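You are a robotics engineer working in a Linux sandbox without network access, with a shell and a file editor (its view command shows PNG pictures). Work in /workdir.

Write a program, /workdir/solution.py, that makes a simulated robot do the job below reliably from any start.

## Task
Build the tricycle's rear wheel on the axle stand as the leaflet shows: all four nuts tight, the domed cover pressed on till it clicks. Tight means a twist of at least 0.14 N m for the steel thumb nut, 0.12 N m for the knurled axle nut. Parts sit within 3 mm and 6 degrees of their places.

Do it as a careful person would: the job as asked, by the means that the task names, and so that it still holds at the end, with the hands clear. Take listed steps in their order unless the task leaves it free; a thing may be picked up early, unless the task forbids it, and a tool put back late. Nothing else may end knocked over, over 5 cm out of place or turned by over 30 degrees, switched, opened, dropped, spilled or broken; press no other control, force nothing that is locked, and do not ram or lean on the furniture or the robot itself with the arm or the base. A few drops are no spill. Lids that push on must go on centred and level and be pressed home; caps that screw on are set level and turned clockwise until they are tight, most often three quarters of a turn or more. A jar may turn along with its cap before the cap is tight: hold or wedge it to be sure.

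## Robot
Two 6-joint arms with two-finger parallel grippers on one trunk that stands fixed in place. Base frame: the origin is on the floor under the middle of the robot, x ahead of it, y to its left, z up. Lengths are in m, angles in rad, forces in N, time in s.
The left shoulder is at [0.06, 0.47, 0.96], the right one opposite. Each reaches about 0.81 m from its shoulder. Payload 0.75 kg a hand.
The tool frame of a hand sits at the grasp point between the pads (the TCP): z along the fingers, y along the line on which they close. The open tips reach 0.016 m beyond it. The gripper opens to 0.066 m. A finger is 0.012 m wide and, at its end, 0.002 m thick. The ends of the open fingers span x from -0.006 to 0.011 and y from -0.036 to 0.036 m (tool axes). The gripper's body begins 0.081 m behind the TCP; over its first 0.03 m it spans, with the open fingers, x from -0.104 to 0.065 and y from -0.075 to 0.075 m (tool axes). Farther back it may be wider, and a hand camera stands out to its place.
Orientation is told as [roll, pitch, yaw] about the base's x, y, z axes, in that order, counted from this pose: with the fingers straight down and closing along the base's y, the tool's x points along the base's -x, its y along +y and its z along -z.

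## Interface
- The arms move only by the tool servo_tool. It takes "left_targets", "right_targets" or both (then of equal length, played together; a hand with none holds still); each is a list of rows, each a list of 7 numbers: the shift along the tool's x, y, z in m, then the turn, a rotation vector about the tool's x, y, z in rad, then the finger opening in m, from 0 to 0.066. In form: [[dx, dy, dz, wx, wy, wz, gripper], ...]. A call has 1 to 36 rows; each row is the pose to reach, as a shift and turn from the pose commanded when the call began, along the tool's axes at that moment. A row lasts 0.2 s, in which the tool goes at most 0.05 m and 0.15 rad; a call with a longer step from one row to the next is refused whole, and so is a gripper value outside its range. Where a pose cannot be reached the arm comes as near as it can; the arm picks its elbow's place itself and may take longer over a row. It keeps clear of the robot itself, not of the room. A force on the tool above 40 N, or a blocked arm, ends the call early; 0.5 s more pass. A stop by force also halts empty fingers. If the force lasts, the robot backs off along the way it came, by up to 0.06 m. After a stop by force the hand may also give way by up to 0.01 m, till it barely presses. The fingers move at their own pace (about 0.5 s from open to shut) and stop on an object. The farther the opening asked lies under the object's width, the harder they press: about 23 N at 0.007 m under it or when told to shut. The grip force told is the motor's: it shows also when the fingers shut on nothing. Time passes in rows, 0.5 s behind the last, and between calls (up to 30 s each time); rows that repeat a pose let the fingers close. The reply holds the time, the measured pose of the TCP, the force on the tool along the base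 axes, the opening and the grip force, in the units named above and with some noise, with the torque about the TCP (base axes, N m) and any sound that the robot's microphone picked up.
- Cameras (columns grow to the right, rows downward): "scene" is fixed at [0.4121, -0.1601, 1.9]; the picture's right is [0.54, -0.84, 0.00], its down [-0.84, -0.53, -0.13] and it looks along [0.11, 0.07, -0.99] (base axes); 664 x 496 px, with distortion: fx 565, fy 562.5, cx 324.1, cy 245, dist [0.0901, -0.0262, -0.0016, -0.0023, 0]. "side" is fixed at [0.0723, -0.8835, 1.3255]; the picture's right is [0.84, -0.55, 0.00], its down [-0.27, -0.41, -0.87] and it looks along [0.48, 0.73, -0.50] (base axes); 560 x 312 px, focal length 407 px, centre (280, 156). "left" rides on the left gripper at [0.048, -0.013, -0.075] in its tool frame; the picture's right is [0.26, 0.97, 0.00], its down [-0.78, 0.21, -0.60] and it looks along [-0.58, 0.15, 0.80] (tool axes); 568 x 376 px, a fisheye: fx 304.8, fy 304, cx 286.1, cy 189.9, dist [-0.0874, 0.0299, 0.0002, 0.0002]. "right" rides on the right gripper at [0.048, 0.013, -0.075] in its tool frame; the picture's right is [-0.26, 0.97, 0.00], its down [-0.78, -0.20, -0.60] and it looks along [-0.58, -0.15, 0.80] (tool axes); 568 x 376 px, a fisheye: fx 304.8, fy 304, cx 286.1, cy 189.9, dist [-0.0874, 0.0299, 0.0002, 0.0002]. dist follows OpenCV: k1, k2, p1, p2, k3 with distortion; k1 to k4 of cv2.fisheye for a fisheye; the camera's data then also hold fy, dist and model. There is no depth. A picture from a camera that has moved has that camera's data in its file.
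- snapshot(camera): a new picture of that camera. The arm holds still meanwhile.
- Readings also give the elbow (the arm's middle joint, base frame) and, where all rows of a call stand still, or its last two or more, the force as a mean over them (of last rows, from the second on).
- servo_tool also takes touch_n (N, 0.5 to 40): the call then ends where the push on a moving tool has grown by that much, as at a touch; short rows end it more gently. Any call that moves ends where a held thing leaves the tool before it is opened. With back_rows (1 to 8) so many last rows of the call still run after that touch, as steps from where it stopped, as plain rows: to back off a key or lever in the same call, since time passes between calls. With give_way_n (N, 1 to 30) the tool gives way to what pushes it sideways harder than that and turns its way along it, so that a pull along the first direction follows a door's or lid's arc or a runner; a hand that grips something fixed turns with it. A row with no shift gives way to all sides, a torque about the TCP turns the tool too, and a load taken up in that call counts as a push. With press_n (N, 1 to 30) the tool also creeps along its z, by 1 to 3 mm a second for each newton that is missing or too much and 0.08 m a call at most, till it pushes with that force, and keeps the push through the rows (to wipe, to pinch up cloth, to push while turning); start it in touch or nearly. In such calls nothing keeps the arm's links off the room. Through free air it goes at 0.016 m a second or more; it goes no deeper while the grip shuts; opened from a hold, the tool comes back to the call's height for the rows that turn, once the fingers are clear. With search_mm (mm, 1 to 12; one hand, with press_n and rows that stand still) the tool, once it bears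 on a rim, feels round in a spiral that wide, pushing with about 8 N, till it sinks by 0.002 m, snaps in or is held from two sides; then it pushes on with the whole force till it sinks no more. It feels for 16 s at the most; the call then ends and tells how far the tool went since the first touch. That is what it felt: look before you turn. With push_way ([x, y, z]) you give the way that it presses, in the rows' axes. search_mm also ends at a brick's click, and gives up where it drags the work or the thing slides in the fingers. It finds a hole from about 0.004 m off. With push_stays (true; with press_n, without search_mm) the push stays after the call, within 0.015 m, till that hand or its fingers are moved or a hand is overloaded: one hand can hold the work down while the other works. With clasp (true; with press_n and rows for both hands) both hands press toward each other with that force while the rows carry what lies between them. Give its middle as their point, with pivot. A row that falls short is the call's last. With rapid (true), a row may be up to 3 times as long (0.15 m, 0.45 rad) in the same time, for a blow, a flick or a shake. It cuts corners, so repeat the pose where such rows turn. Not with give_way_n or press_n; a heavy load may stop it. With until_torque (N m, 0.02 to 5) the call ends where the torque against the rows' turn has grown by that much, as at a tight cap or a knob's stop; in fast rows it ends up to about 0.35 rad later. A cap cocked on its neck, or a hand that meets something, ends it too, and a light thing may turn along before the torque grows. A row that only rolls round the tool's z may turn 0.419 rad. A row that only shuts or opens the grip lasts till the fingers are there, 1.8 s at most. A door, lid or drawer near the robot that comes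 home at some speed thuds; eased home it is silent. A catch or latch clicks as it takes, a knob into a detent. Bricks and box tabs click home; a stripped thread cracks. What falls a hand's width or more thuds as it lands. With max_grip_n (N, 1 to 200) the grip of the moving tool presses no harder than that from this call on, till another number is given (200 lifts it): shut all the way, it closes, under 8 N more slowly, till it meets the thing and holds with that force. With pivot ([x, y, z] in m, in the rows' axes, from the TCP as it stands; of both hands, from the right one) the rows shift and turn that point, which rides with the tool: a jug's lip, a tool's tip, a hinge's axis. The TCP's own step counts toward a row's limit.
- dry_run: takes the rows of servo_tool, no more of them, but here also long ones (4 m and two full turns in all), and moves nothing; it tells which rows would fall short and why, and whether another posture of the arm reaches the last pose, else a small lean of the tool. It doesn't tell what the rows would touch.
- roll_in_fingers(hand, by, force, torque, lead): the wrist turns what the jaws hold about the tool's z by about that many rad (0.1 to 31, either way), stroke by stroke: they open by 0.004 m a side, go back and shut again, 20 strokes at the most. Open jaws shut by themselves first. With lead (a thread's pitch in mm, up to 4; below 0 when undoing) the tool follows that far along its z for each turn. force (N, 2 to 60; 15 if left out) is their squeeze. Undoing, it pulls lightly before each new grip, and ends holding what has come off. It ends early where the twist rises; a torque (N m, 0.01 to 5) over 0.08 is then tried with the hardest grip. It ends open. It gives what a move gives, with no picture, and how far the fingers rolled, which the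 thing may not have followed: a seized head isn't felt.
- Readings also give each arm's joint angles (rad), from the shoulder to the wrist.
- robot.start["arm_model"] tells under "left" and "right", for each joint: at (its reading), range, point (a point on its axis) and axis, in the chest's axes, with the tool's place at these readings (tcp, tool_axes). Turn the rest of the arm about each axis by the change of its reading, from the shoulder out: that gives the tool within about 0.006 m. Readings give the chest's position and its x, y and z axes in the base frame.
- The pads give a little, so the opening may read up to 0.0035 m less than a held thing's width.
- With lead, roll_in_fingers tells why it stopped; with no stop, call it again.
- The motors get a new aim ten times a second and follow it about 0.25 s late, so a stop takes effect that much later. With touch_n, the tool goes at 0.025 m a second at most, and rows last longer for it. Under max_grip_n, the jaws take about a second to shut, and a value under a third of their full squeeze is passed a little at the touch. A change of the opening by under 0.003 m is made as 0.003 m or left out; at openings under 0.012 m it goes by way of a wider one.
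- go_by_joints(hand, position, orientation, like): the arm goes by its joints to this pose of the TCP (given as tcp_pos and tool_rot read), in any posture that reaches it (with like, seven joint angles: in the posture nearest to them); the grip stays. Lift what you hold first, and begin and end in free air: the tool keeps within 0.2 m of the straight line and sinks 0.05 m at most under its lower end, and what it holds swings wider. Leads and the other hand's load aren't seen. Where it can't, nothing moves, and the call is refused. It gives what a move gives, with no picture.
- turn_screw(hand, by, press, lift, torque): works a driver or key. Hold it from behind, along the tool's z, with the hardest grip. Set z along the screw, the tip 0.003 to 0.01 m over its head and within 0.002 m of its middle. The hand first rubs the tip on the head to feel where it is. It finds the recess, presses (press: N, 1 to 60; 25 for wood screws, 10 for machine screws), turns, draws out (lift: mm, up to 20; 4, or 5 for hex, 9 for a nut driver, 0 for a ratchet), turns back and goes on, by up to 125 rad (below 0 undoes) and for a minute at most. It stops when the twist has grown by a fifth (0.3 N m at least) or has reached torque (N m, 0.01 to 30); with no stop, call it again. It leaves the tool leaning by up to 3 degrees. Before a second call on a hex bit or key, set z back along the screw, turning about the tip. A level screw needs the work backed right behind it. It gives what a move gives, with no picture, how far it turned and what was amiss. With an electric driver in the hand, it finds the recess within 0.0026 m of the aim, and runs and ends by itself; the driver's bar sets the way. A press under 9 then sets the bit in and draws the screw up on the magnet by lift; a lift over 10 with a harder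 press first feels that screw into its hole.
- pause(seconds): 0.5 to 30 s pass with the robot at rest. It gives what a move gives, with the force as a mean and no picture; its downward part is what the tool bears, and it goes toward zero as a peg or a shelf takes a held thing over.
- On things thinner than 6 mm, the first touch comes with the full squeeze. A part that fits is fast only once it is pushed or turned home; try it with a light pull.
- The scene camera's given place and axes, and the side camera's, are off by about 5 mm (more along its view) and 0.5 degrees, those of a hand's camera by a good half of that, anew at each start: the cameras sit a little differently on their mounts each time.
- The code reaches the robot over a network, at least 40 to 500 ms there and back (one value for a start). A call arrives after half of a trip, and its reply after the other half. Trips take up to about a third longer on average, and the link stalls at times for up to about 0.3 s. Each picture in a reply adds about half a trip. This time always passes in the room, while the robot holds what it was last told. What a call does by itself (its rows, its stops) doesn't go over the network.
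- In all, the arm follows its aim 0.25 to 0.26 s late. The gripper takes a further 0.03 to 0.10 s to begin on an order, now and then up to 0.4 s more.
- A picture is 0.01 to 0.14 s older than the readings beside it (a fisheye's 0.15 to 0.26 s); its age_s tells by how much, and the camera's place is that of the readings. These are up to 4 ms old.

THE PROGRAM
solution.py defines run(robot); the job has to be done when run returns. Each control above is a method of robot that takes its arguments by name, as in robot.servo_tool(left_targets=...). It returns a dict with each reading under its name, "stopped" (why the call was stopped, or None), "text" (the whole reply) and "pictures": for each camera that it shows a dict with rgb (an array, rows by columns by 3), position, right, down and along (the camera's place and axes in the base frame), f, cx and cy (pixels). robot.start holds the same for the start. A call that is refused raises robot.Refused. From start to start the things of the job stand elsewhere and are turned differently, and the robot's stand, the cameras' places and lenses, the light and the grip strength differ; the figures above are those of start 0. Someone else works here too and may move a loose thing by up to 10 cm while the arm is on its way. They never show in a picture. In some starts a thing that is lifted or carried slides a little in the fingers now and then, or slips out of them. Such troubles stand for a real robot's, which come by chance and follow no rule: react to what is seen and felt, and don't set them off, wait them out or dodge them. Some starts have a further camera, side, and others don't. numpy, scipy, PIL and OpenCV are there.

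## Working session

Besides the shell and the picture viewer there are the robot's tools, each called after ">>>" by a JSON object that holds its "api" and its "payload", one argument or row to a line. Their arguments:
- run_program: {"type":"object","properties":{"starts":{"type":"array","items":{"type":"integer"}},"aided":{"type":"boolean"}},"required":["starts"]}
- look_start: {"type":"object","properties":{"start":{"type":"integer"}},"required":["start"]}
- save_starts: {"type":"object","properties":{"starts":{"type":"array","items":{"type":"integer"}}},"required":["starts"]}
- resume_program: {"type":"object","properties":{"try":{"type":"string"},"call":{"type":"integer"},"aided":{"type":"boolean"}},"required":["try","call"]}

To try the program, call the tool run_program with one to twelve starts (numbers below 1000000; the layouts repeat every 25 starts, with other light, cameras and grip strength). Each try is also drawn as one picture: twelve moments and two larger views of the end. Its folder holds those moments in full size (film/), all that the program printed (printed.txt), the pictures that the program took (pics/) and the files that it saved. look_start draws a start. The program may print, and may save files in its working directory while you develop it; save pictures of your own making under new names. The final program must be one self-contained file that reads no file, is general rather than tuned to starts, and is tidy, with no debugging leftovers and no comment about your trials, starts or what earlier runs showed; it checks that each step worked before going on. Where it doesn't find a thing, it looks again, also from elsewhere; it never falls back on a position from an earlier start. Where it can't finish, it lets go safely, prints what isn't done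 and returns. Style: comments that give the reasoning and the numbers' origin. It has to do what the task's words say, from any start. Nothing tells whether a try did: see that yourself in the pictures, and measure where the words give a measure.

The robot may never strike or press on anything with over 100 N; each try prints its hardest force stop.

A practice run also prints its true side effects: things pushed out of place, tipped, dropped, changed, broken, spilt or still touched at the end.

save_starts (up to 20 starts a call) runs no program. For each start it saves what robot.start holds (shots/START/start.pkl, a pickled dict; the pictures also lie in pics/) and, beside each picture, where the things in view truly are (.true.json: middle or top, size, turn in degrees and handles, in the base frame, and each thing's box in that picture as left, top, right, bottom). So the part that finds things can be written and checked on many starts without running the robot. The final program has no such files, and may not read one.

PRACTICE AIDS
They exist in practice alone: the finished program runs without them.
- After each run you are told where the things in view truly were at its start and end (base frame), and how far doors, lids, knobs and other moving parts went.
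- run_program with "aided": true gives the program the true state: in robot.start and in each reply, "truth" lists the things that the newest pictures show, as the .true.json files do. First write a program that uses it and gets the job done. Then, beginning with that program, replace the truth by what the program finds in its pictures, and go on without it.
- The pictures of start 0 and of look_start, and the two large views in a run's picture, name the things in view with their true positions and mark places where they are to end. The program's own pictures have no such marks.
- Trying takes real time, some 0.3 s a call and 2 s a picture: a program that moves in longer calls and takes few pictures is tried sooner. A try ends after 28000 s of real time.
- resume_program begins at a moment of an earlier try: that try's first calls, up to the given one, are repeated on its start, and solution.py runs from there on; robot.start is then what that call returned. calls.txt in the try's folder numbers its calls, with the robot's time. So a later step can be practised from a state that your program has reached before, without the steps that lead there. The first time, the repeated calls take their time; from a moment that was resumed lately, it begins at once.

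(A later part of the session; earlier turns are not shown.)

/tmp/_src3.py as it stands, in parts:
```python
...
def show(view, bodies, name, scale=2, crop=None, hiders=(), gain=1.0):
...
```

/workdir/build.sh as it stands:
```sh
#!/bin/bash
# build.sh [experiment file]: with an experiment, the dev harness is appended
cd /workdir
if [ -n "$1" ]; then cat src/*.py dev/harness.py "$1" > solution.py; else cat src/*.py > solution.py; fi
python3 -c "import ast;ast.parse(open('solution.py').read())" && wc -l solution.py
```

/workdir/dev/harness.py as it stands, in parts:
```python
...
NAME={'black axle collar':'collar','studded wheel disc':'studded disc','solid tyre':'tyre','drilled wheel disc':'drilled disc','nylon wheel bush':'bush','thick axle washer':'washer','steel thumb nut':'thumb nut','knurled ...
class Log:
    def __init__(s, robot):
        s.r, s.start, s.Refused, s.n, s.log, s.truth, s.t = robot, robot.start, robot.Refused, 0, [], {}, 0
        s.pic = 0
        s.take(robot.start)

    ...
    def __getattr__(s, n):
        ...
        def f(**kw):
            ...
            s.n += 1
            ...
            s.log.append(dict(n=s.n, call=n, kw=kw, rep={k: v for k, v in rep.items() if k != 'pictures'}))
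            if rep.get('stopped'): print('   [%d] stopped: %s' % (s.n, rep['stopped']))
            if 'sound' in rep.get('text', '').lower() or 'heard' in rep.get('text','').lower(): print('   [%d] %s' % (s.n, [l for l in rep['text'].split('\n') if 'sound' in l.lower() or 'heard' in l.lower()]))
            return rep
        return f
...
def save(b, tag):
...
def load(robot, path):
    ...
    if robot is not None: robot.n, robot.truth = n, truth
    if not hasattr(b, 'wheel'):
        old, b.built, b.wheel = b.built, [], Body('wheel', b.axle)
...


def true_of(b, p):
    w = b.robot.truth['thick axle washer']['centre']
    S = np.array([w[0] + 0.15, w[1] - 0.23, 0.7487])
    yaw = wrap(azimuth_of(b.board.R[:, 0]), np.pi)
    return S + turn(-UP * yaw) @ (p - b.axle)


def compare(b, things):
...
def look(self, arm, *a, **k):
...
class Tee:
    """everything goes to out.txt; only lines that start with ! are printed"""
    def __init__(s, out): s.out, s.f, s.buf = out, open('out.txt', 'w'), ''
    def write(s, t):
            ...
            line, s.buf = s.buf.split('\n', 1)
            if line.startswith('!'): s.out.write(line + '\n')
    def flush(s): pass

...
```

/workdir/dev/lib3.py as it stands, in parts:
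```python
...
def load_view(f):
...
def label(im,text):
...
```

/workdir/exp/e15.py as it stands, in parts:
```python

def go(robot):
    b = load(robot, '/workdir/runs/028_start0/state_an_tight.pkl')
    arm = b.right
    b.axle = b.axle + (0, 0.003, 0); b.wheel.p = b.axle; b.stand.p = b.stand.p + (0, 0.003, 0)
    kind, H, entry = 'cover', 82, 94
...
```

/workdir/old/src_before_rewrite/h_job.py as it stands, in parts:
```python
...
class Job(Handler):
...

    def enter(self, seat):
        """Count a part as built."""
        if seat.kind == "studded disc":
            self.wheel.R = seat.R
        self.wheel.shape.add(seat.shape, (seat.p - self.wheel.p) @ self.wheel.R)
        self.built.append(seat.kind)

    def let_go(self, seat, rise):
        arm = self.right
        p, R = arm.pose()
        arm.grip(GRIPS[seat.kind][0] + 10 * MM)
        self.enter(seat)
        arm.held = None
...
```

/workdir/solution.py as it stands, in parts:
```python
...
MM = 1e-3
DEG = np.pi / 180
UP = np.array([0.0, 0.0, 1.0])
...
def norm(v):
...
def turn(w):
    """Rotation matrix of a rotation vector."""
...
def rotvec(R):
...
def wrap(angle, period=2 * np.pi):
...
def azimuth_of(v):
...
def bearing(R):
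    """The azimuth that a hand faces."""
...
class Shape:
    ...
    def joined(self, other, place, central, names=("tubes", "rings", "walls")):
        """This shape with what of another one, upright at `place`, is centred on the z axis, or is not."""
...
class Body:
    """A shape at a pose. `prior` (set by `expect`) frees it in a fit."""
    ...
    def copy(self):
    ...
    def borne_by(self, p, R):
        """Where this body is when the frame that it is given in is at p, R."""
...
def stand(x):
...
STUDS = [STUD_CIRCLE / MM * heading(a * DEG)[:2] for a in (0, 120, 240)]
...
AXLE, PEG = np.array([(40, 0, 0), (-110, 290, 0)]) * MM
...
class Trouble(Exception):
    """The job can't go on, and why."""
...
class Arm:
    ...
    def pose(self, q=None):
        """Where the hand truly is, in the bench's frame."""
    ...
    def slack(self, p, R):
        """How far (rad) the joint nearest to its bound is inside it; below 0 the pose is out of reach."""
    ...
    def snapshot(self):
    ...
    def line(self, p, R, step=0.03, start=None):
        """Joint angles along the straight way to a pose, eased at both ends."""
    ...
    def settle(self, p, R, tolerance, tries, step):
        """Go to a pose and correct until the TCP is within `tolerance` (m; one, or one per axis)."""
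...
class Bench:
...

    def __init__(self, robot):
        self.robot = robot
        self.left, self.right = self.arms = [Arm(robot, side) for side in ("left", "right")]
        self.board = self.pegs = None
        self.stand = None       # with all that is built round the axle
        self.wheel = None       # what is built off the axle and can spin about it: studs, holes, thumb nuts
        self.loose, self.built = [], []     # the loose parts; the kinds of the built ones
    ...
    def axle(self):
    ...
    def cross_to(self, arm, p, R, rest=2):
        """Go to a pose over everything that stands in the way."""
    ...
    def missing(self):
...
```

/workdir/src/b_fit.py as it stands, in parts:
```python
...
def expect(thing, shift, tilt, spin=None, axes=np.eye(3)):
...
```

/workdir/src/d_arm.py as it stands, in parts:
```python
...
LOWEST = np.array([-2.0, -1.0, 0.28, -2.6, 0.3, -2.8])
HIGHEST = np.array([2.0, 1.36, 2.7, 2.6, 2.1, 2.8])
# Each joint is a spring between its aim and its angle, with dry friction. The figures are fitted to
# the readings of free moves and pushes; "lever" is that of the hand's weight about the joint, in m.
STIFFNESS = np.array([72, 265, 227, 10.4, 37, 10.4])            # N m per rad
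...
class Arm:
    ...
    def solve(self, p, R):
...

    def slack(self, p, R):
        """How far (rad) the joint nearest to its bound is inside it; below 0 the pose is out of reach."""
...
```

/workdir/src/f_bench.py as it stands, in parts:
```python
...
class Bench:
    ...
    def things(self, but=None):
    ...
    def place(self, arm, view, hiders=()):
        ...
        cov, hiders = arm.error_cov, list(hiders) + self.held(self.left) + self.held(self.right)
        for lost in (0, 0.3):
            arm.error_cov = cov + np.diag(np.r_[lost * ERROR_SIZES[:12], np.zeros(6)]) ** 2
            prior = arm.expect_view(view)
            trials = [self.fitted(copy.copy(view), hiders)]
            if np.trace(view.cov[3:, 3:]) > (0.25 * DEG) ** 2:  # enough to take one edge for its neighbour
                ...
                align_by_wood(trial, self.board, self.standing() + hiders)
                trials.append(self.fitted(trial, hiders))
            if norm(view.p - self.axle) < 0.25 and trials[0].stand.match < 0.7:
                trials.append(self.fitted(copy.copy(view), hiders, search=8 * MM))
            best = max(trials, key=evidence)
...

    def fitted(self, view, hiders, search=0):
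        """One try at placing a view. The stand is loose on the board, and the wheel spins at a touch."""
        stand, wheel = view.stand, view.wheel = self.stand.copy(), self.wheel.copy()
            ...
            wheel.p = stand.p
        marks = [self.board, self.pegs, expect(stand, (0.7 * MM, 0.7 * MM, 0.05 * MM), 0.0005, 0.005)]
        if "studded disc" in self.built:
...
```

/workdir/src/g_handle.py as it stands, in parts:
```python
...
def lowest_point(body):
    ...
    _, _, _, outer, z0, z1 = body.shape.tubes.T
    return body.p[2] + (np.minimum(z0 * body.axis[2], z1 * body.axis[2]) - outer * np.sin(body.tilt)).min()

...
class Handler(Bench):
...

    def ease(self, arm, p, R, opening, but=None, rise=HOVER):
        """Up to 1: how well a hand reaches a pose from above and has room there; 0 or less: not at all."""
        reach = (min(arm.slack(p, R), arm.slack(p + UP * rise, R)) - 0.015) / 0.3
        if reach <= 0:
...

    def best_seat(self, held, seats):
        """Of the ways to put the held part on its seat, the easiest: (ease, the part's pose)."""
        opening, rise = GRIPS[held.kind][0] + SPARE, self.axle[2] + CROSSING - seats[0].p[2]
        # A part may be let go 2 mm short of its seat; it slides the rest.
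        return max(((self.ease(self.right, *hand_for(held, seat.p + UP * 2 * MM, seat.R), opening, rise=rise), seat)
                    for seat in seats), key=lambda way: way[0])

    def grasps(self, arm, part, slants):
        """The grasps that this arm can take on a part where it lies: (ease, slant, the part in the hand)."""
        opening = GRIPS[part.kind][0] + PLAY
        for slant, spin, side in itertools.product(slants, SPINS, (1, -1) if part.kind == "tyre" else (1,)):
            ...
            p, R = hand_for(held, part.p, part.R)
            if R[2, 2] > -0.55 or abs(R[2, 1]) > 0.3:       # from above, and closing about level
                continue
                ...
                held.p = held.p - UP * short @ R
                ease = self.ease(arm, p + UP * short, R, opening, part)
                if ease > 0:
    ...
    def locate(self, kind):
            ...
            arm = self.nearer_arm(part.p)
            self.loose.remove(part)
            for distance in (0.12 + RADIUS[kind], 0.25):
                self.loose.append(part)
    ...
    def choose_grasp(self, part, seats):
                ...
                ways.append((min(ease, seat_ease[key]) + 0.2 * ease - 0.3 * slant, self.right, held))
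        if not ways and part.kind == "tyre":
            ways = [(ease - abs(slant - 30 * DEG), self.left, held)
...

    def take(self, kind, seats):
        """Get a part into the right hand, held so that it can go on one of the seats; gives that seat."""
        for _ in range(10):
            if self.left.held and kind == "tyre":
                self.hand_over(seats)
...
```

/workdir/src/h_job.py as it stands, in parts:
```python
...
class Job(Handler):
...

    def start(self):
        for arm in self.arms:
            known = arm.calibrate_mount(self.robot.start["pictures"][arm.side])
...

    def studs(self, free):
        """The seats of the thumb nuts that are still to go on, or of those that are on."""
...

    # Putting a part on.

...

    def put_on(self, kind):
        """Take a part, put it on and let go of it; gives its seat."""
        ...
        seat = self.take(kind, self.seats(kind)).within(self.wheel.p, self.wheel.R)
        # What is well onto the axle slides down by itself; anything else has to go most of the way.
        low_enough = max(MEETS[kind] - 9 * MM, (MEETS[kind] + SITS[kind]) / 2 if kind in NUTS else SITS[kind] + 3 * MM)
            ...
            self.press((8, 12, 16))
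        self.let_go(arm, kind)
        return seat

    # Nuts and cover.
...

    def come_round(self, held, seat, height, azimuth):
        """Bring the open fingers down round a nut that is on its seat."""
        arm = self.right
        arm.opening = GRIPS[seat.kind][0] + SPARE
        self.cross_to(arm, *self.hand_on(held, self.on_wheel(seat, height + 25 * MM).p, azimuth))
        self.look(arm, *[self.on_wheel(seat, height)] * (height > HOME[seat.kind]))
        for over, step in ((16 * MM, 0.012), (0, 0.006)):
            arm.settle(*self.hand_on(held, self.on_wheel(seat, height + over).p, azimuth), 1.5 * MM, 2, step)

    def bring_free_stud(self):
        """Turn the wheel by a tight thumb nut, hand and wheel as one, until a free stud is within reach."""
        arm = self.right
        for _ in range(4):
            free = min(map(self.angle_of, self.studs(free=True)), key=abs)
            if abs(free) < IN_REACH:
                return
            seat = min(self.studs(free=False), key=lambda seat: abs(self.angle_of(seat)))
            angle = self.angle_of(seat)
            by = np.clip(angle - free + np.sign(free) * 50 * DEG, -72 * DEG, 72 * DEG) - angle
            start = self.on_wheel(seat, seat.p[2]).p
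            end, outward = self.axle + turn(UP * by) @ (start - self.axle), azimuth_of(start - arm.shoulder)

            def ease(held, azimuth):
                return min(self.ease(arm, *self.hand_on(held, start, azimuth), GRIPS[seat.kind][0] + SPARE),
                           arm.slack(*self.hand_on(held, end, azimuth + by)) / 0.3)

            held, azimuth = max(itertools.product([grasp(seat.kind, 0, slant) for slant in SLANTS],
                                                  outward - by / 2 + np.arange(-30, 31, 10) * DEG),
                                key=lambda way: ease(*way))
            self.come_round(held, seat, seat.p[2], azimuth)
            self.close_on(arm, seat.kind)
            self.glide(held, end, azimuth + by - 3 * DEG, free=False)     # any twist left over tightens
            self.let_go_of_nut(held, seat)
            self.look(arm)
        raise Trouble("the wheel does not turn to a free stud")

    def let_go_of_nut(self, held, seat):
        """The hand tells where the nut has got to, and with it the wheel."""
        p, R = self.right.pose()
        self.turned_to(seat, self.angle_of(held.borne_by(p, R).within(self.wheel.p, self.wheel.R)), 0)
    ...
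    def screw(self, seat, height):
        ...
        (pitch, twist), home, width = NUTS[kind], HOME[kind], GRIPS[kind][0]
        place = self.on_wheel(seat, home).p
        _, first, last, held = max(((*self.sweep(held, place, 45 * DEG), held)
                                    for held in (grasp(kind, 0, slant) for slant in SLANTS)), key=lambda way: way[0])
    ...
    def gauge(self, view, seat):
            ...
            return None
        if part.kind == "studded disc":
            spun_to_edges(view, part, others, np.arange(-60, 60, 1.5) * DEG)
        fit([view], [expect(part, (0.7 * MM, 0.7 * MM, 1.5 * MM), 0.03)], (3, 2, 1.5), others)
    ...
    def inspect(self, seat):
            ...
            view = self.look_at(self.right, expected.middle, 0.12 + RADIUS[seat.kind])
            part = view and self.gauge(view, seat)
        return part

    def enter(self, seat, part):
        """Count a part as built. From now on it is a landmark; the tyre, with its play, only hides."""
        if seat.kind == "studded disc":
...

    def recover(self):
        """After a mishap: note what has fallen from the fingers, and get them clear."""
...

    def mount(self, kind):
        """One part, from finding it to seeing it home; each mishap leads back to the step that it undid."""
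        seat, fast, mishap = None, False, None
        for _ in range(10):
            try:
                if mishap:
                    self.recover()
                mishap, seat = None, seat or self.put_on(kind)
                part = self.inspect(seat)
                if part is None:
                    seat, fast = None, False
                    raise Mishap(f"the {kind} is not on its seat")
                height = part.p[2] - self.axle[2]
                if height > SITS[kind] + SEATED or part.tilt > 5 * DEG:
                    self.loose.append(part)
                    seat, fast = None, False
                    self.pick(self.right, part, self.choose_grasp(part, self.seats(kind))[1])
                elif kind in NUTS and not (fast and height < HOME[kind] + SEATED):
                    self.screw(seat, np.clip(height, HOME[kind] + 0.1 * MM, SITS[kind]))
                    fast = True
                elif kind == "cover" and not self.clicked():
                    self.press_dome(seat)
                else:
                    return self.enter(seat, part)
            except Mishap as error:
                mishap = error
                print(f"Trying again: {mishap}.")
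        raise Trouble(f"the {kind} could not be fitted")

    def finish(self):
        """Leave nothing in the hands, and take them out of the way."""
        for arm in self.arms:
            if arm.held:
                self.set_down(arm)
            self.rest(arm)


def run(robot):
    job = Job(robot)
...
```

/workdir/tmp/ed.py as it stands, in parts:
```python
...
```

```bash
cd /workdir && python3 - <<'EOF'
import sys; sys.path.insert(0,'tmp')
from ed import *
G, H = 'src/g_handle.py', 'src/h_job.py'
between(G, '    def best_seat(', '    def grasps(', '''    def best_seat(self, held, seats):
        """Of the seats (poses in the wheel's frame), the easiest for this hold: (ease, seat)."""
        def ease(seat):
            part = seat.borne_by(self.wheel.p + UP * 2 * MM, self.wheel.R)      # it may slide the last 2 mm
            return self.ease(self.right, *hand_for(held, part.p, part.R), GRIPS[held.kind][0] + SPARE,
                             rise=CROSSING - seat.p[2])

        return max(((ease(seat), seat) for seat in seats), key=lambda way: way[0])

''')
sub(G, '''            self.loose.remove(part)
            arm.rise(HOVER, rest=2)''', '''            self.loose = [body for body in self.loose if body is not part]
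            arm.rise(HOVER, rest=2)''')
between(H, '    def studs(self, free):', '    # Putting a part on.', '''    def free_studs(self):
        seats = [Body("thumb nut", np.r_[stud * MM, 0]) for stud in STUDS]
        return [seat for seat in seats if all(norm((seat.p - nut.p)[:2]) > 0.01 for nut in self.thumb_nuts)]

    def seats(self, kind):
        """All the ways in which a part may sit."""
        places = [np.zeros(3)]
        if kind == "thumb nut":
            places = [seat.p for seat in self.free_studs() if abs(self.angle_of(seat)) < IN_REACH + 10 * DEG]
        return [Body(kind, place + UP * SITS[kind], turn(UP * spin))
                for place in places for spin in (SPINS[::12] if kind == "drilled disc" else SPINS)]

''')
sub(H, '''    def start(self):
''', '''    def __init__(self, robot):
        super().__init__(robot)
        self.thumb_nuts = []    # the seats of those that are tight

    def start(self):
''')
between(H, '    def put_on(self, kind):', '        # What is well onto', '''    def put_on(self, seat):
        """Put the held part on its seat and let go of it."""
        arm, kind = self.right, seat.kind
''')
sub(H, '''        self.let_go(arm, kind)
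        return seat
''', '''        self.let_go(arm, kind)
''')
between(H, '    def come_round(', '    def let_go_of_nut(', '''    def come_round(self, held, seat, height, azimuth):
        """Bring the open fingers down round a nut that is on its seat."""
        arm = self.right
        arm.opening = GRIPS[seat.kind][0] + SPARE
        self.cross_to(arm, *self.hand_on(held, self.on_wheel(seat, height + 25 * MM).p, azimuth))
        self.look(arm, *([] if seat in self.thumb_nuts else [self.on_wheel(seat, height)]))
        for over, step in ((16 * MM, 0.012), (0, 0.006)):
            arm.settle(*self.hand_on(held, self.on_wheel(seat, height + over).p, azimuth), 1.5 * MM, 2, step)

    def turn_wheel(self, seat, height, by):
        """Turn the wheel by a thumb nut, hand and wheel as one."""
        arm, start = self.right, self.on_wheel(seat, height).p
        end, outward = self.axle + turn(UP * by) @ (start - self.axle), azimuth_of(start - arm.shoulder)

        def ease(held, azimuth):
            return min(self.ease(arm, *self.hand_on(held, start, azimuth), GRIPS[seat.kind][0] + SPARE),
                       arm.slack(*self.hand_on(held, end, azimuth + by)) / 0.3)

        held, azimuth = max(itertools.product([grasp(seat.kind, 0, slant) for slant in SLANTS],
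                                              outward - by / 2 + np.arange(-30, 31, 10) * DEG),
                            key=lambda way: ease(*way))
        self.come_round(held, seat, height, azimuth)
        self.close_on(arm, seat.kind)
        self.glide(held, end, azimuth + by - 3 * DEG, free=False)     # any twist left over tightens
        self.let_go_of_nut(held, seat)
        self.look(arm)

    def bring_free_stud(self):
        for _ in range(4):
            free = min(map(self.angle_of, self.free_studs()), key=abs)
            if abs(free) < IN_REACH:
                return
            seat = min(self.thumb_nuts, key=lambda seat: abs(self.angle_of(seat)))
            angle = self.angle_of(seat)
            goal = np.clip(angle - free + np.sign(free) * 50 * DEG, -72 * DEG, 72 * DEG)
            self.turn_wheel(seat, HOME["thumb nut"], goal - angle)
        raise Trouble("the wheel does not turn to a free stud")

''')
sub(H, '''        place = self.on_wheel(seat, home).p
        _, first''', '''        if kind == "thumb nut" and abs(self.angle_of(seat) - WORK_ANGLE) > 15 * DEG:
            self.turn_wheel(seat, height, WORK_ANGLE - self.angle_of(seat))
        place = self.on_wheel(seat, home).p
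        _, first''')
between(H, '    def enter(self', '    def recover(', '''    def enter(self, seat):
        """Count a part as built. From now on it is a landmark; the tyre, with its play, only hides."""
        kind, place = seat.kind, np.r_[seat.p[:2], HOME[seat.kind]]
        names = ("tubes",) if kind == "tyre" else ("tubes", "rings", "walls")
        self.stand.shape = self.stand.shape.joined(seat.shape, place, True, names)
        self.wheel.shape = self.wheel.shape.joined(seat.shape, place, False, names)
        self.built.append(kind)
        self.thumb_nuts += [seat] * (kind == "thumb nut")
        alike = sorted((body for body in self.loose if body.kind == kind), key=lambda body: -body.merit)
        self.loose = [body for body in self.loose if body not in alike[ORDER.count(kind) - self.built.count(kind):]]

''')
sub(H, '''            part = view and self.gauge(view, seat)
        return part
''', '''            part = view and self.gauge(view, seat)
        if part and part.kind == "studded disc":
            self.wheel.R = turn(UP * azimuth_of(part.R[:, 0]))
        return part
''')
sub(H, '''        if part.kind == "studded disc":
            spun_to_edges''', '''        if part.kind == "studded disc":     # it may have spun on its way down
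            spun_to_edges''')
between(H, '    def mount(self', '    def finish(', '''    def mount(self, kind):
        """One part, from finding it to seeing it home; after a mishap, from wherever it then is."""
        seat, fast, tight, mishap = None, False, False, None
        for _ in range(12):
            try:
                if mishap:
                    self.recover()
                mishap, holding = None, self.right.held or self.left.held
                if holding or seat is None:
                    if kind == "thumb nut" and not holding:
                        self.bring_free_stud()
                    seat = self.take(kind, self.seats(kind))
                    self.put_on(seat)
                clicked = kind == "cover" and self.clicked()
                part = self.inspect(seat)
                height = part.p[2] - self.axle[2] if part else HOME[kind]
                if not (part or fast or clicked):
                    seat = None
                elif not (fast or clicked) and (height > SITS[kind] + SEATED or part.tilt > 5 * DEG):
                    arm, held = self.choose_grasp(part, self.seats(kind))
                    self.pick(arm, part, held)
                elif kind in NUTS and not (tight and height < HOME[kind] + SEATED):
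                    fast = True     # on its thread: from now on it must not be pulled at
                    self.screw(seat, np.clip(height, HOME[kind], SITS[kind]))
                    tight = True
                elif kind == "cover" and not clicked:
                    self.press_dome(seat)
                else:
                    return self.enter(seat)
            except Mishap as error:
                mishap = error
                print(f"Trying again: {mishap}.")
        raise Trouble(f"the {kind} could not be fitted")

''')

# ---------------- harness
D = 'dev/harness.py'
between(D, "            if rep.get('stopped')", "            return rep", '''            if rep.get('stopped') and 'torque grew' not in rep['stopped']: print('!  [%d] stopped: %s' % (s.n, rep['stopped'][:110]))
            if rep.get('heard'): print('%s  [%d] heard %s' % (' ' if rep['heard'] == 'snap' else '!', s.n, rep['heard']))
''')
between(D, "    if not hasattr(b, 'wheel')", "    return b", "")
between(D, "def run(robot):", None, '''_run = run
def run(robot):
    pickle.dump(robot.start, open('start.pkl', 'wb'))
    robot = Log(robot)
    sys.stdout = Tee(sys.stdout)
    try:
        go(robot)
    except Exception:
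        traceback.print_exc(file=sys.stdout); print('! crashed', traceback.format_exc().split('\\n')[-2])
    finally:
        pickle.dump(robot.log, open('log.pkl', 'wb'))
        print('!end: calls %d t=%.0f cpu=%.0f' % (robot.n, robot.t, time.process_time()))


def truth_of(b, body):
    e = true_of(b, body.middle)
    c = [t for t in b.robot.last_truth if NAME.get(t['name']) == body.kind]
    t = min(c, key=lambda t: norm(e - t['centre']), default=None)
    if t is None: return ''
    return 'est-true %s z %.1f tilt %s yaw %s' % ((e - t['centre']) * 1e3, t['foot_top_z'][0] * 1e3 - 748.7, t['tilt'], t['yaw'])


def trace(cls, name, before=None, after=None):
    f = getattr(cls, name)
    def g(self, *a, **k):
        x = before(self, *a, **k) if before else None
        r = f(self, *a, **k)
        if after: after(self, x, r, *a, **k)
        return r
    setattr(cls, name, g)

def say(b, *a): print(' [%d]' % b.robot.n, *a)
def frame(arm): return turn(UP * bearing(arm.pose()[1]))

def t_survey(b, x, r):
    say(b, 'survey: missing', b.missing())
    if b.robot.first_truth and not b.built and not hasattr(b, 'surveyed'): b.surveyed = 1; compare(b, b.robot.first_truth)
trace(Bench, 'survey', after=t_survey)
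def t_board(b, x, r, pic): b.robot.first_truth = b.robot.last_truth
trace(Bench, 'find_board', after=t_board)
def t_place(b, x, r, arm, view, *a):
    if not view.placed: say(b, 'view not placed')
    elif norm(b.axle - x) > 1.2 * MM: say(b, 'stand shifted', (b.axle - x) / MM, 'match %.2f/%.2f' % (view.match, view.stand.match))
trace(Bench, 'place', lambda b, *a: b.axle.copy(), t_place)
def t_pick(b, arm, part, held, giver=None):
    R = hand_for(held, part.p, part.R)[1]
    say(b, 'pick', part.kind, arm.side, 'at', (part.p - b.axle) / MM, 'tilt %.0f' % (part.tilt / DEG), 'slant %.0f az %.0f' % (np.arccos(-held.R[2, 2]) / DEG, bearing(R) / DEG), 'seat ease %.2f' % (b.best_seat(held, b.seats(part.kind))[0] if b.seats(part.kind) else -1))
trace(Handler, 'pick', t_pick)
def t_close(b, x, r, arm, kind):
    if not getattr(b, 'screwing', 0): say(b, '  closed %.1f of %.1f' % (arm.width / MM, GRIPS[kind][0] / MM), b.robot.log[-1]['rep'][arm.side + '_gripper_force'], 'moved', (arm.pose()[0] - x) @ frame(arm) / MM)
trace(Handler, 'close_on', lambda b, arm, kind: arm.pose()[0], t_close)
def t_hold(b, old, body, arm):
    R = arm.pose()[1]
    say(b, '  hold m %.2f/%.2f n %d' % (body.match, body.all_round, body.seen), 'shift', R @ (arm.held.middle - old.middle) @ frame(arm) / MM, 'turn', R @ rotvec(arm.held.R @ old.R.T) @ frame(arm) / DEG, 'w %.1f' % (arm.width / MM), truth_of(b, b.held(arm)[0]))
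trace(Handler, 'check_hold', lambda b, arm: arm.held, t_hold)
trace(Handler, 'set_down', lambda b, arm: say(b, 'set down', arm.side))
def t_settle(arm, n, r, p, R, *a):
    e = (arm.pose()[0] - p) @ frame(arm) / MM
    print('      settle', arm.robot.n - n, e, rotvec(arm.pose()[1] @ R.T) @ frame(arm) / DEG) if norm(e) > 1.5 else 0
    STATS.append((arm.robot.n - n, norm(e)))
STATS = []
trace(Arm, 'settle', lambda arm, *a: arm.robot.n, t_settle)
def where(b, seat):
    h, = b.held(b.right); s = b.on_wheel(seat, 0); F = frame(b.right)
    return '%s tilt %s' % ((h.p - s.p) @ F / MM, rotvec(h.R @ s.R.T) @ F / DEG)
trace(Job, 'put_on', lambda b, seat: say(b, 'put on', seat.kind, 'ease %.2f' % b.best_seat(b.right.held, [seat])[0], 'angle %.0f' % (b.angle_of(seat) / DEG) * (seat.kind == 'thumb nut')))
for _n in ('line_up', 'wiggle', 'slide_on'):
    trace(Job, _n, after=lambda b, x, r, seat, *a, n=_n: say(b, ' ', n, where(b, seat)))
def t_gauge(b, x, part, view, seat):
    say(b, '  gauge', part and 'm %.2f/%.2f n %d %s tilt %.1f %s' % (part.match, part.all_round, part.seen, (part.p - b.on_wheel(seat, 0).p) / MM, part.tilt / DEG, truth_of(b, part)))
trace(Job, 'gauge', after=t_gauge)
def t_glide(b, x, r, held, place, azimuth, **k):
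    arm = b.right; p, R = arm.pose(); rep = b.robot.log[-1]['rep']
    d = (p - b.hand_on(held, place, bearing(R))[0]) @ turn(UP * azimuth_of(place - arm.shoulder)) / MM
    if not r or norm(d) > 3.5 or k.get('until_torque', 0) > 0.07 or not getattr(b, 'screwing', 0):
        say(b, '  glide', k.get('until_torque', ''), 'STOP' * (not r), 'az %.0f -> %.0f (%.0f)' % (x / DEG, bearing(R) / DEG, azimuth / DEG), d, 'Tz %.2f w %.1f' % (rep['right_torque'][2], arm.width / MM))
    b.turned = getattr(b, 'turned', 0) + (x - bearing(R)) * (arm.opening == 0)
trace(Job, 'glide', lambda b, *a, **k: bearing(b.right.pose()[1]), t_glide)
def t_screw(b, *a): b.screwing, b.turned = 1, 0; say(b, 'screw')
def t_screwed(b, *a): b.screwing = 0; say(b, 'tight after %.1f turns' % (b.turned / 2 / np.pi))
trace(Job, 'screw', t_screw, t_screwed)
trace(Job, 'turn_wheel', lambda b, seat, h, by: say(b, 'turn wheel from %.0f by %.0f' % (b.angle_of(seat) / DEG, by / DEG)), lambda b, x, r, seat, h, by: say(b, '  now at %.0f' % (b.angle_of(seat) / DEG)))
trace(Job, 'press_dome', lambda b, seat: print('! press dome'))
trace(Arm, 'push', lambda arm, f: print('   push', f) if norm(f) else 0)
trace(Job, 'enter', after=lambda b, x, r, seat: save(b, '%02d' % len(b.built)))
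trace(Job, 'start', after=lambda b, x, r: save(b, '00'))
trace(Job, 'recover', lambda b: save(b, 'mishap%d' % b.robot.n))

def final(b):
    """truth of the finished wheel"""
    b.robot.snapshot(camera='scene'); T = b.robot.last_truth
    S = [t for t in T if t['name'] == 'axle stand']
    s = np.array(STATS); print('settles', len(s), 'mean tries %.2f' % s[:, 0].mean(), 'err pct', np.percentile(s[:, 1], (50, 90, 100))) if len(s) else 0
    for t in T:
        if NAME.get(t['name']): print('  truth', NAME[t['name']], (np.array(t['centre']) - true_of(b, b.axle)) * 1e3, 'tilt', t['tilt'], 'z %.1f' % (t['foot_top_z'][0] * 1e3 - 748.7))
trace(Job, 'finish', after=lambda b, x, r: final(b) if b.robot.truth else 0)

def resume(robot, path, recover=False):
    b = load(robot, path)
    robot.first_truth = None
    try:
        if recover: b.recover()
        for kind in ORDER[len(b.built):]: b.mount(kind)
        print('The wheel is built')
    except Trouble as t: print('Stopped', t)
    b.finish()
''')
sub(D, "            if line.startswith('!'): s.out.write(line + '\\n')", "            if line.startswith(('!', 'Trying', 'Stopped', 'The ')): s.out.write(line + '\\n')")
sub(D, "        s.pic = 0\n", "        s.pic, s.first_truth = 0, None\n")
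sub(D, '''    w = b.robot.truth['thick axle washer']['centre']
    S = np.array([w[0] + 0.15, w[1] - 0.23, 0.7487])
    yaw = wrap(azimuth_of(b.board.R[:, 0]), np.pi)
    return S + turn(-UP * yaw) @ (p - b.axle)''', '''    w = b.robot.truth['thick axle washer']['centre']
    S = np.array([w[0] + 0.15, w[1] - 0.23, 0.7487])
    yaw = wrap(azimuth_of(b.board.R[:, 0]), np.pi)
    return S + turn(-UP * yaw) @ (p - b.board.p - b.board.R @ AXLE)''')
open('exp/full.py','w').write('''
def go(robot):
    _run(robot)
''')
EOF
./build.sh exp/full.py && python3 -m pyflakes solution.py 2>/dev/null | head; python3 - <<'EOF'
import json,glob
for s in (0,1,2):
    d={}
    for f in glob.glob(f'/workdir/shots/{s}/pics/*.true.json'):
        for t in json.load(open(f))['things']: d[t['name']]=t
    print(s,[ (k,d[k]['centre'],d[k].get('yaw')) for k in d if k in('axle stand','wheel board','thick axle washer')])
EOF
```

```text
2132 solution.py
0 [('thick axle washer', [0.49, 0.13, 0.759], -90.0)]
1 [('thick axle washer', [0.44, 0.13, 0.759], -90.0), ('wheel board', [0.55, -0.1, 0.752], -90.0), ('axle stand', [0.59, -0.1, 0.795], -90.0)]
2 [('thick axle washer', [0.49, 0.13, 0.759], -90.0), ('wheel board', [0.6, -0.1, 0.752], -90.0), ('axle stand', [0.64, -0.1, 0.795], -90.0)]
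```

>>> {"api": "run_program", "payload": {
  "starts": [0],
  "aided": true
}}

```text
start 0: the program ran to its end; ended at 212 s after 120 calls; force stops 0; side effects: none; picture: runs/030_start0/film.png
truly, at the start (base frame, m): black axle collar middle [0.509, 0.331, 0.746], turned 153.0 degrees; studded wheel disc middle [0.706, -0.311, 0.765], turned 179.0 degrees; solid tyre middle [0.671, 0.221, 0.76], turned -178.0 degrees; drilled wheel disc middle [0.532, -0.495, 0.756], turned -87.0 degrees; nylon wheel bush middle [0.531, 0.243, 0.758], turned -22.0 degrees; thick axle washer middle [0.49, 0.13, 0.759], turned -90.0 degrees; steel thumb nut middle [0.476, -0.13, 0.759], turned -173.0 degrees; steel thumb nut middle [0.473, -0.091, 0.759], turned -1.0 degrees; steel thumb nut middle [0.536, -0.304, 0.759], turned 66.0 degrees; knurled axle nut middle [0.479, 0.049, 0.755], turned 79.0 degrees; domed axle cover middle [0.452, -0.031, 0.759], turned 21.0 degrees
truly, at the end (base frame, m): black axle collar middle [0.615, -0.005, 0.755], turned -170.0 degrees; studded wheel disc middle [0.706, -0.311, 0.765], turned 179.0 degrees; solid tyre middle [0.671, 0.221, 0.76], turned -178.0 degrees; drilled wheel disc middle [0.532, -0.495, 0.756], turned -87.0 degrees; nylon wheel bush middle [0.531, 0.243, 0.758], turned -22.0 degrees; thick axle washer middle [0.49, 0.13, 0.759], turned -90.0 degrees; steel thumb nut middle [0.476, -0.13, 0.759], turned -173.0 degrees; steel thumb nut middle [0.473, -0.091, 0.759], turned -1.0 degrees; steel thumb nut middle [0.536, -0.304, 0.759], turned 66.0 degrees; knurled axle nut middle [0.479, 0.049, 0.755], turned 79.0 degrees; domed axle cover middle [0.452, -0.031, 0.759], turned 21.0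 degrees
Trying again: the collar is not where it was seen.
Trying again: neither hand can get at the collar.
Trying again: neither hand can get at the collar.
Trying again: neither hand can get at the collar.
Trying again: neither hand can get at the collar.
Trying again: neither hand can get at the collar.
Trying again: neither hand can get at the collar.
Trying again: neither hand can get at the collar.
Trying again: neither hand can get at the collar.
Trying again: neither hand can get at the collar.
Trying again: neither hand can get at the collar.
Trying again: neither hand can get at the collar.
Stopped: the collar could not be fitted. Not done: collar, studded disc, tyre, drilled disc, thumb nut, thumb nut, thumb nut, bush, washer, axle nut, cover.
!end: calls 120 t=211 cpu=34
```

```bash
cd /workdir && cut -c1-200 runs/030_start0/out.txt | head -40; ls runs/030_start0 | tr '\n' ' '
```

```text
 [14] survey: missing 0
   collar err [-2.5 -0.1  0.2] tilt 0/0 m 0.94
   bush err [-2.3  0.5 -0.3] tilt 0/0 m 0.82
   washer err [-2.2  0.6  0.2] tilt 0/0 m 0.84
   thumb nut err [-2.5  0.5 -0.3] tilt 0/0 m 0.67
   axle nut err [-2.1  0.6 -0.3] tilt 0/0 m 0.87
   cover err [-2.2  1.2  0.2] tilt 0/0 m 0.82
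== state 00 at call 14, t=35, cpu=18
 [16] pick collar left at [-133.1  429.9   -8.3] tilt 0 slant 30 az -80 seat ease 0.07
 [23]   closed 21.1 of 21.4 23.1 moved [0.4 1.3 0.1]
 [25]   hold m 0.83/0.76 n 102 shift [ 1.4  0.1 -0.8] turn [ 0.6 -0.8 -0. ] w 21.1 est-true [-1.4  0.1 -0.5] z 21.3 tilt 0 yaw 153.0
 [25] set down left
 [27]   hold m 0.78/0.69 n 103 shift [-0.2  0.  -0.2] turn [ 0.  -0.1 -0. ] w 21.1 est-true [-2.5 -0.2  0.2] z 16.3 tilt 1 yaw -167.0
 [35] pick collar right at [-97.  139.4  -0. ] tilt 0 slant 45 az 60 seat ease 0.37
 [37] stand shifted [-3.6  2.5  0. ] match 0.50/0.76
Trying again: the collar is not where it was seen.
== state mishap37 at call 37, t=84, cpu=23
 [44] stand shifted [ 1.5 -0.6  0. ] match 0.65/0.88
Trying again: neither hand can get at the collar.
== state mishap46 at call 46, t=100, cpu=26
Trying again: neither hand can get at the collar.
== state mishap53 at call 53, t=109, cpu=27
Trying again: neither hand can get at the collar.
== state mishap60 at call 60, t=118, cpu=28
Trying again: neither hand can get at the collar.
== state mishap67 at call 67, t=128, cpu=29
Trying again: neither hand can get at the collar.
== state mishap74 at call 74, t=137, cpu=29
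Trying again: neither hand can get at the collar.
== state mishap82 at call 82, t=153, cpu=30
Trying again: neither hand can get at the collar.
== state mishap90 at call 90, t=170, cpu=31
Trying again: neither hand can get at the collar.
== state mishap97 at call 97, t=179, cpu=32
Trying again: neither hand can get at the collar.
== state mishap104 at call 104, t=188, cpu=32
Trying again: neither hand can get at the collar.
== state mishap111 at call 111, t=197, cpu=33
Trying again: neither hand can get at the collar.
Stopped: the collar could not be fitted. Not done: collar, studded disc, tyre, drilled disc, thumb nut, thumb nut, thumb nut, bush, washer, axle nut, cover.
calls.txt film film.png log.pkl out.txt pics printed.txt solution.py start.pkl state_00.pkl state_mishap104.pkl state_mishap111.pkl state_mishap37.pkl state_mishap46.pkl state_mishap53.pkl state_mishap60.pkl state_mishap67.pkl state_mishap74.pkl state_mishap82.pkl state_mishap90.pkl state_mishap97.pkl view_005.pkl view_007.pkl view_009.pkl view_012.pkl view_014.pkl view_016.pkl view_018.pkl view_025.pkl view_027.pkl view_035.pkl view_037.pkl view_044.pkl view_046.pkl view_053.pkl view_060.pkl view_067.pkl view_074.pkl view_082.pkl view_090.pkl view_097.pkl view_104.pkl view_111.pkl view_118.pkl 
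```

```bash
cd /workdir && cat > tmp/vw.py <<'EOF'
import sys; sys.path.insert(0,'/workdir/dev')
from lib3 import *
run=glob.glob('/workdir/runs/%03d_*'%int(sys.argv[1]))[0]
ims=[]
for n in sys.argv[2:]:
    v,b=load_view(run+'/view_%03d.pkl'%int(n))
    ims.append(label(show(v,[b.board]+b.things(),None,1),'%s m%.2f'%(n,v.match)))
    print(n,'stand',(b.axle-b.board.p)@b.board.R*1e3,'placed',v.placed,[(x.kind,np.round((x.p-b.axle)*1e3),round(x.tilt/DEG)) for x in b.loose if norm(x.p-v.p)<0.2])
while len(ims)%2 and len(ims)>1: ims.append(0*ims[0])
cv2.imwrite('/workdir/tmp/p.png',np.vstack([np.hstack(ims[i:i+2]) for i in range(0,len(ims),2)]))
EOF
python3 tmp/vw.py 30 35 37 44 46; python3 tmp/vw.py 30 5 7 9 12 14 16 18 25 27 | cut -c1-60;  python3 tmp/vw.py 30 35 37 44 46 >/dev/null
```

```text
35 stand [39.2 -0.5  0. ] placed True [('cover', array([-190.,   70.,    0.]), 0), ('thumb nut', array([-169.,    9.,    0.]), 0), ('thumb nut', array([-163.,  -32.,    0.]), 0), ('axle nut', array([-163.,  149.,   -0.]), 0), ('collar', array([-99., 139.,   2.]), 1)]
37 stand [35.6  2.   0. ] placed True [('cover', array([-186.,   67.,    0.]), 0), ('thumb nut', array([-165.,    7.,    0.]), 0), ('thumb nut', array([-160.,  -34.,    0.]), 0), ('washer', array([-149.,  228.,    8.]), 0), ('axle nut', array([-159.,  147.,   -0.]), 0), ('collar', array([-93., 137.,  -0.]), 0)]
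44 stand [37.1  1.5  0. ] placed True [('cover', array([-188.,   68.,    0.]), 0), ('thumb nut', array([-167.,    7.,    0.]), 0), ('thumb nut', array([-161.,  -33.,    0.]), 0), ('washer', array([-151.,  228.,    8.]), 0), ('axle nut', array([-161.,  147.,   -0.]), 0), ('collar', array([-95., 138.,  -0.]), 0)]
46 stand [38.1  1.2  0. ] placed True [('cover', array([-189.,   68.,    0.]), 0), ('thumb nut', array([-168.,    7.,    0.]), 0), ('thumb nut', array([-162.,  -33.,    0.]), 0), ('axle nut', array([-161.,  148.,    0.]), 0), ('collar', array([-26.,  94.,  -0.]), 0)]
5 stand [39.1  0.2  0. ] placed True []
7 stand [39.7  0.5  0. ] placed True []
9 stand [39.7  0.5  0. ] placed True []
12 stand [38.6  0.1  0. ] placed True []
14 stand [38.6  0.1  0. ] placed True []
16 stand [38.5 -0.2  0. ] placed True [('bush', array([-112.
18 stand [38.6 -0.1  0. ] placed True [('bush', array([-112.
25 stand [38.7 -0.1  0. ] placed True [('bush', array([-112.
27 stand [39.1 -0.8  0. ] placed True [('cover', array([-190
```

View /workdir/tmp/p.png

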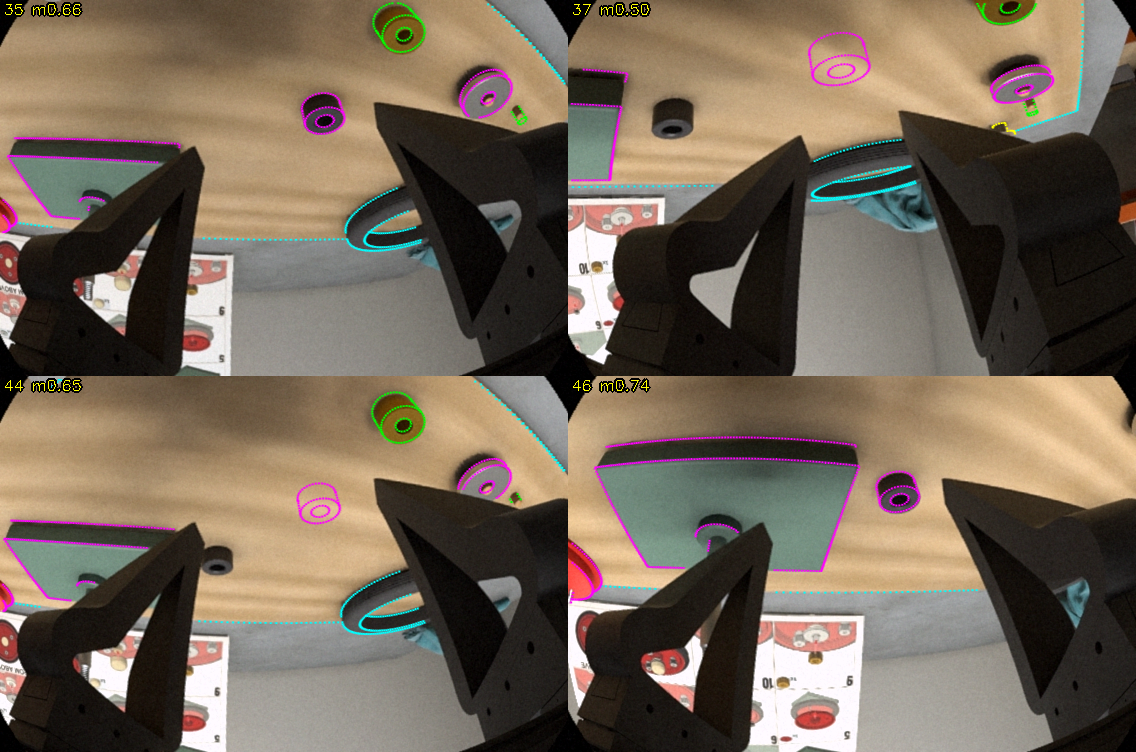

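```bash
cd /workdir && cat > tmp/r1.py <<'EOF'
import sys; sys.path.insert(0,'/workdir/dev')
from lib3 import *
b=load(None,'runs/030_start0/state_mishap46.pkl')
st=pickle.load(open('runs/030_start0/start.pkl','rb'))
print(b.right.links, np.array(st['arm_model']['right']['range']).round(2).tolist(), st['arm_model']['right']['at'])
part=[x for x in b.loose if x.kind=='collar'][0]
for arm in b.arms:
    out=azimuth_of(part.p-arm.shoulder); print(arm.side,'dist',norm((part.p-arm.shoulder)[:2]), 'errors',arm.errors[:12]*1e3)
    for sl in (40,45,50,53,56,60):
        p,R=hand_for(grasp('collar',out,sl*DEG),part.p,np.eye(3))
        print(sl,np.round(arm.solve(p,R),2).tolist(),'slack %.2f %.2f'%(arm.slack(p,R),arm.slack(p+UP*HOVER,R)),'clear %.1f'%(b.clearance(p,R,0.035,part)*1e3))
u,f,h=b.right.links
for sl in (30,40,45,50,53,56):
    dz=0.96-(0.756+ (h+0.011)*np.cos(sl*DEG))
    print(sl,[round(np.sqrt(u*u+f*f+2*u*f*np.cos(e)-dz*dz)+(h+0.011)*np.sin(sl*DEG),3) for e in (0.295,0.2,0.1,0)])
EOF
python3 tmp/r1.py
```

```text
[0.30585831687237147, 0.30006254348052175, 0.19974939299031674] [[-3.05, 3.05], [-1.82, 1.22], [0.0, 0.0], [0.03, 3.11], [-3.05, 3.05], [-1.83, 2.2], [-3.05, 3.05]] [1.05366, 0.27122, 0.0, 1.17234, 0.00087, 1.7202, 1.05051]
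left dist 0.7178422298219445 errors [  8.5  -0.5  -1.  -59.8  44.4  49.4  -2.8   8.3   6.4  -1.3  -1.2   5.1]
40 [-0.73, 1.44, 0.4, 0.07, 0.56, -0.06] slack -0.08 -0.02 clear 6.7
45 [-0.73, 1.38, 0.58, 0.07, 0.36, -0.07] slack -0.02 0.05 clear 6.7
50 [-0.73, 1.34, 0.7, 0.09, 0.19, -0.08] slack -0.11 -0.07 clear 6.7
53 [-0.73, 1.33, 0.75, 0.11, 0.09, -0.1] slack -0.21 -0.16 clear 6.7
56 [-0.73, 1.33, 0.8, 0.21, 0.0, -0.2] slack -0.30 -0.26 clear 6.7
60 [-0.73, 1.33, 0.85, 3.1, 0.03, -3.1] slack -0.50 -0.39 clear 6.4
right dist 0.7197331205225707 errors [  1.8  -7.1 -11.3  16.6  -2.1  32.  -10.6   2.2   7.2   0.7  11.   -0.4]
40 [0.7, 1.45, 0.39, -0.01, 0.62, -0.05] slack -0.09 -0.02 clear 0.0
45 [0.7, 1.38, 0.57, -0.0, 0.42, -0.06] slack -0.02 0.05 clear 0.0
50 [0.7, 1.34, 0.7, 0.01, 0.24, -0.08] slack -0.06 -0.02 clear 0.0
53 [0.7, 1.33, 0.75, 0.04, 0.14, -0.11] slack -0.16 -0.11 clear 0.0
56 [0.7, 1.33, 0.8, 0.18, 0.05, -0.24] slack -0.25 -0.21 clear 0.0
60 [0.7, 1.33, 0.85, 2.97, 0.07, -3.03] slack -0.37 -0.27 clear 0.0
30 [np.float64(0.704), np.float64(0.708), np.float64(0.71), np.float64(0.711)]
40 [np.float64(0.733), np.float64(0.737), np.float64(0.739), np.float64(0.74)]
45 [np.float64(0.746), np.float64(0.749), np.float64(0.752), np.float64(0.752)]
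50 [np.float64(0.757), np.float64(0.76), np.float64(0.763), np.float64(0.763)]
53 [np.float64(0.763), np.float64(0.766), np.float64(0.769), np.float64(0.769)]
56 [np.float64(0.768), np.float64(0.771), np.float64(0.774), np.float64(0.774)]
```

```bash
cd /workdir && python3 - <<'EOF'
import sys; sys.path.insert(0,'tmp')
from ed import *
F,G,H,D='src/f_bench.py','src/g_handle.py','src/h_job.py','src/d_arm.py'
sub(F, '''        for lost in (0, 0.3):
''', '''        # The stand is loose on the board, and a hand at work on it may shift it.
        play = 0.7 * MM if norm((arm.pose(view.q)[0] - self.axle)[:2]) < 0.09 else 0.15 * MM
        for lost in (0, 0.3):
''')
sub(F, "[self.fitted(copy.copy(view), hiders)]", "[self.fitted(copy.copy(view), hiders, play)]")
sub(F, "self.fitted(trial, hiders))", "self.fitted(trial, hiders, play))")
sub(F, '''            if norm(view.p - self.axle) < 0.25 and trials[0].stand.match < 0.7:
                trials.append(self.fitted(copy.copy(view), hiders, search=8 * MM))''', '''            if play > 0.5 * MM and trials[0].stand.match < 0.6:
                trials.append(self.fitted(copy.copy(view), hiders, play, search=8 * MM))''')
sub(F, '''    def fitted(self, view, hiders, search=0):
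        """One try at placing a view. The stand is loose on the board, and the wheel spins at a touch."""''', '''    def fitted(self, view, hiders, play, search=0):
        """One try at placing a view, along with the stand and the wheel, which spins at a touch."""''')
sub(F, "expect(stand, (0.7 * MM, 0.7 * MM, 0.05 * MM), 0.0005, 0.005)", "expect(stand, (play, play, 0.05 * MM), 0.0005, play / 0.15)")
sub(D, '''HIGHEST = np.array([2.0, 1.36, 2.7, 2.6, 2.1, 2.8])
''', '''HIGHEST = np.array([2.0, 1.36, 2.7, 2.6, 2.1, 2.8])
RESERVE = np.array([0, 0.06, 0.12, 0, 0.15, 0])     # what they leave for a part that is otherwise out of reach
''')
between(D, '    def slack(self', '    def mount(', '''    def slack(self, p, R, stretch=False):
        """How far (rad) the joint nearest to its bound is inside it; below 0 the pose is out of reach."""
        q = self.solve(p, R)
        return (np.minimum(q - LOWEST, HIGHEST - q) + stretch * RESERVE).min()

''')
sub(G, "def ease(self, arm, p, R, opening, but=None, rise=HOVER):", "def ease(self, arm, p, R, opening, but=None, rise=HOVER, stretch=False):")
sub(G, "min(arm.slack(p, R), arm.slack(p + UP * rise, R))", "min(arm.slack(p, R, stretch), arm.slack(p + UP * rise, R, stretch))")
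sub(G, "def grasps(self, arm, part, slants):", "def grasps(self, arm, part, slants, stretch=False):")
sub(G, "ease = self.ease(arm, p + UP * short, R, opening, part)", "ease = self.ease(arm, p + UP * short, R, opening, part, stretch=stretch)")
between(G, '        if not ways and part.kind == "tyre":', '    def take(', '''        for stretch in (False, True):
            ways = ways or list(self.first_grasps(part, stretch))
        if not ways:
            raise Trouble(f"neither hand can get at the {part.kind}")
        return max(ways, key=lambda way: way[0])[1:]

    def first_grasps(self, part, stretch):
        """Grasps on a part that is out of the right hand's easy reach, or lies askew: (merit, arm, hold)."""
        for arm in self.arms:
            best, slants = {}, np.arange(-170, 181, 10) * DEG
            if stretch:     # so far out, few slants serve
                slants = np.arange(-180, 180, 2.5) * DEG
            for ease, slant, held in self.grasps(arm, part, slants, stretch):
                if part.kind == "tyre" and arm is self.left and held.p[1] < 0 < slant - 15 * DEG:
                    yield 9 + ease - abs(slant - 30 * DEG), arm, held       # this way it can be handed over
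                best[slant] = max(best.get(slant, (0, None)), (ease, held), key=lambda way: way[0])
            for ease, held in best.values():
                yield ease * (1 + 3 * stretch) + self.way_down(arm, held)[0], arm, held

''')
sub(G, '''            if self.left.held and kind == "tyre":''', '''            if self.left.held and kind == "tyre" and self.left.held.p[1] < 0:''')
sub(G, "if R[2, 2] > -0.55 or", "if R[2, 2] > -0.53 or")
EOF
cat > tmp/r1.py <<'EOF'
import sys; sys.path.insert(0,'/workdir/dev')
from lib3 import *
b=load(None,'runs/030_start0/state_mishap46.pkl')
part=[x for x in b.loose if x.kind=='collar'][0]
t=time.time()
arm,held=b.choose_grasp(part,b.seats('collar')); p,R=hand_for(held,part.p,part.R)
print(arm.side,np.arccos(-held.R[2,2])/DEG,bearing(R)/DEG,np.round(arm.solve(p,R),2).tolist(),time.time()-t)
EOF
python3 tmp/r1.py
```

```text
left 47.5 -40.00001188950523 [-0.74, 1.36, 0.64, 0.12, 0.28, -0.12] 2.424189805984497
```

```bash
cd /workdir && python3 - <<'EOF'
import sys; sys.path.insert(0,'tmp')
from ed import *
sub('src/g_handle.py', 'held.p[1] < 0 < slant - 15 * DEG:', 'held.p[1] < 0 and slant > 15 * DEG:')
EOF
./build.sh exp/full.py
```

```text
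2141 solution.py
```

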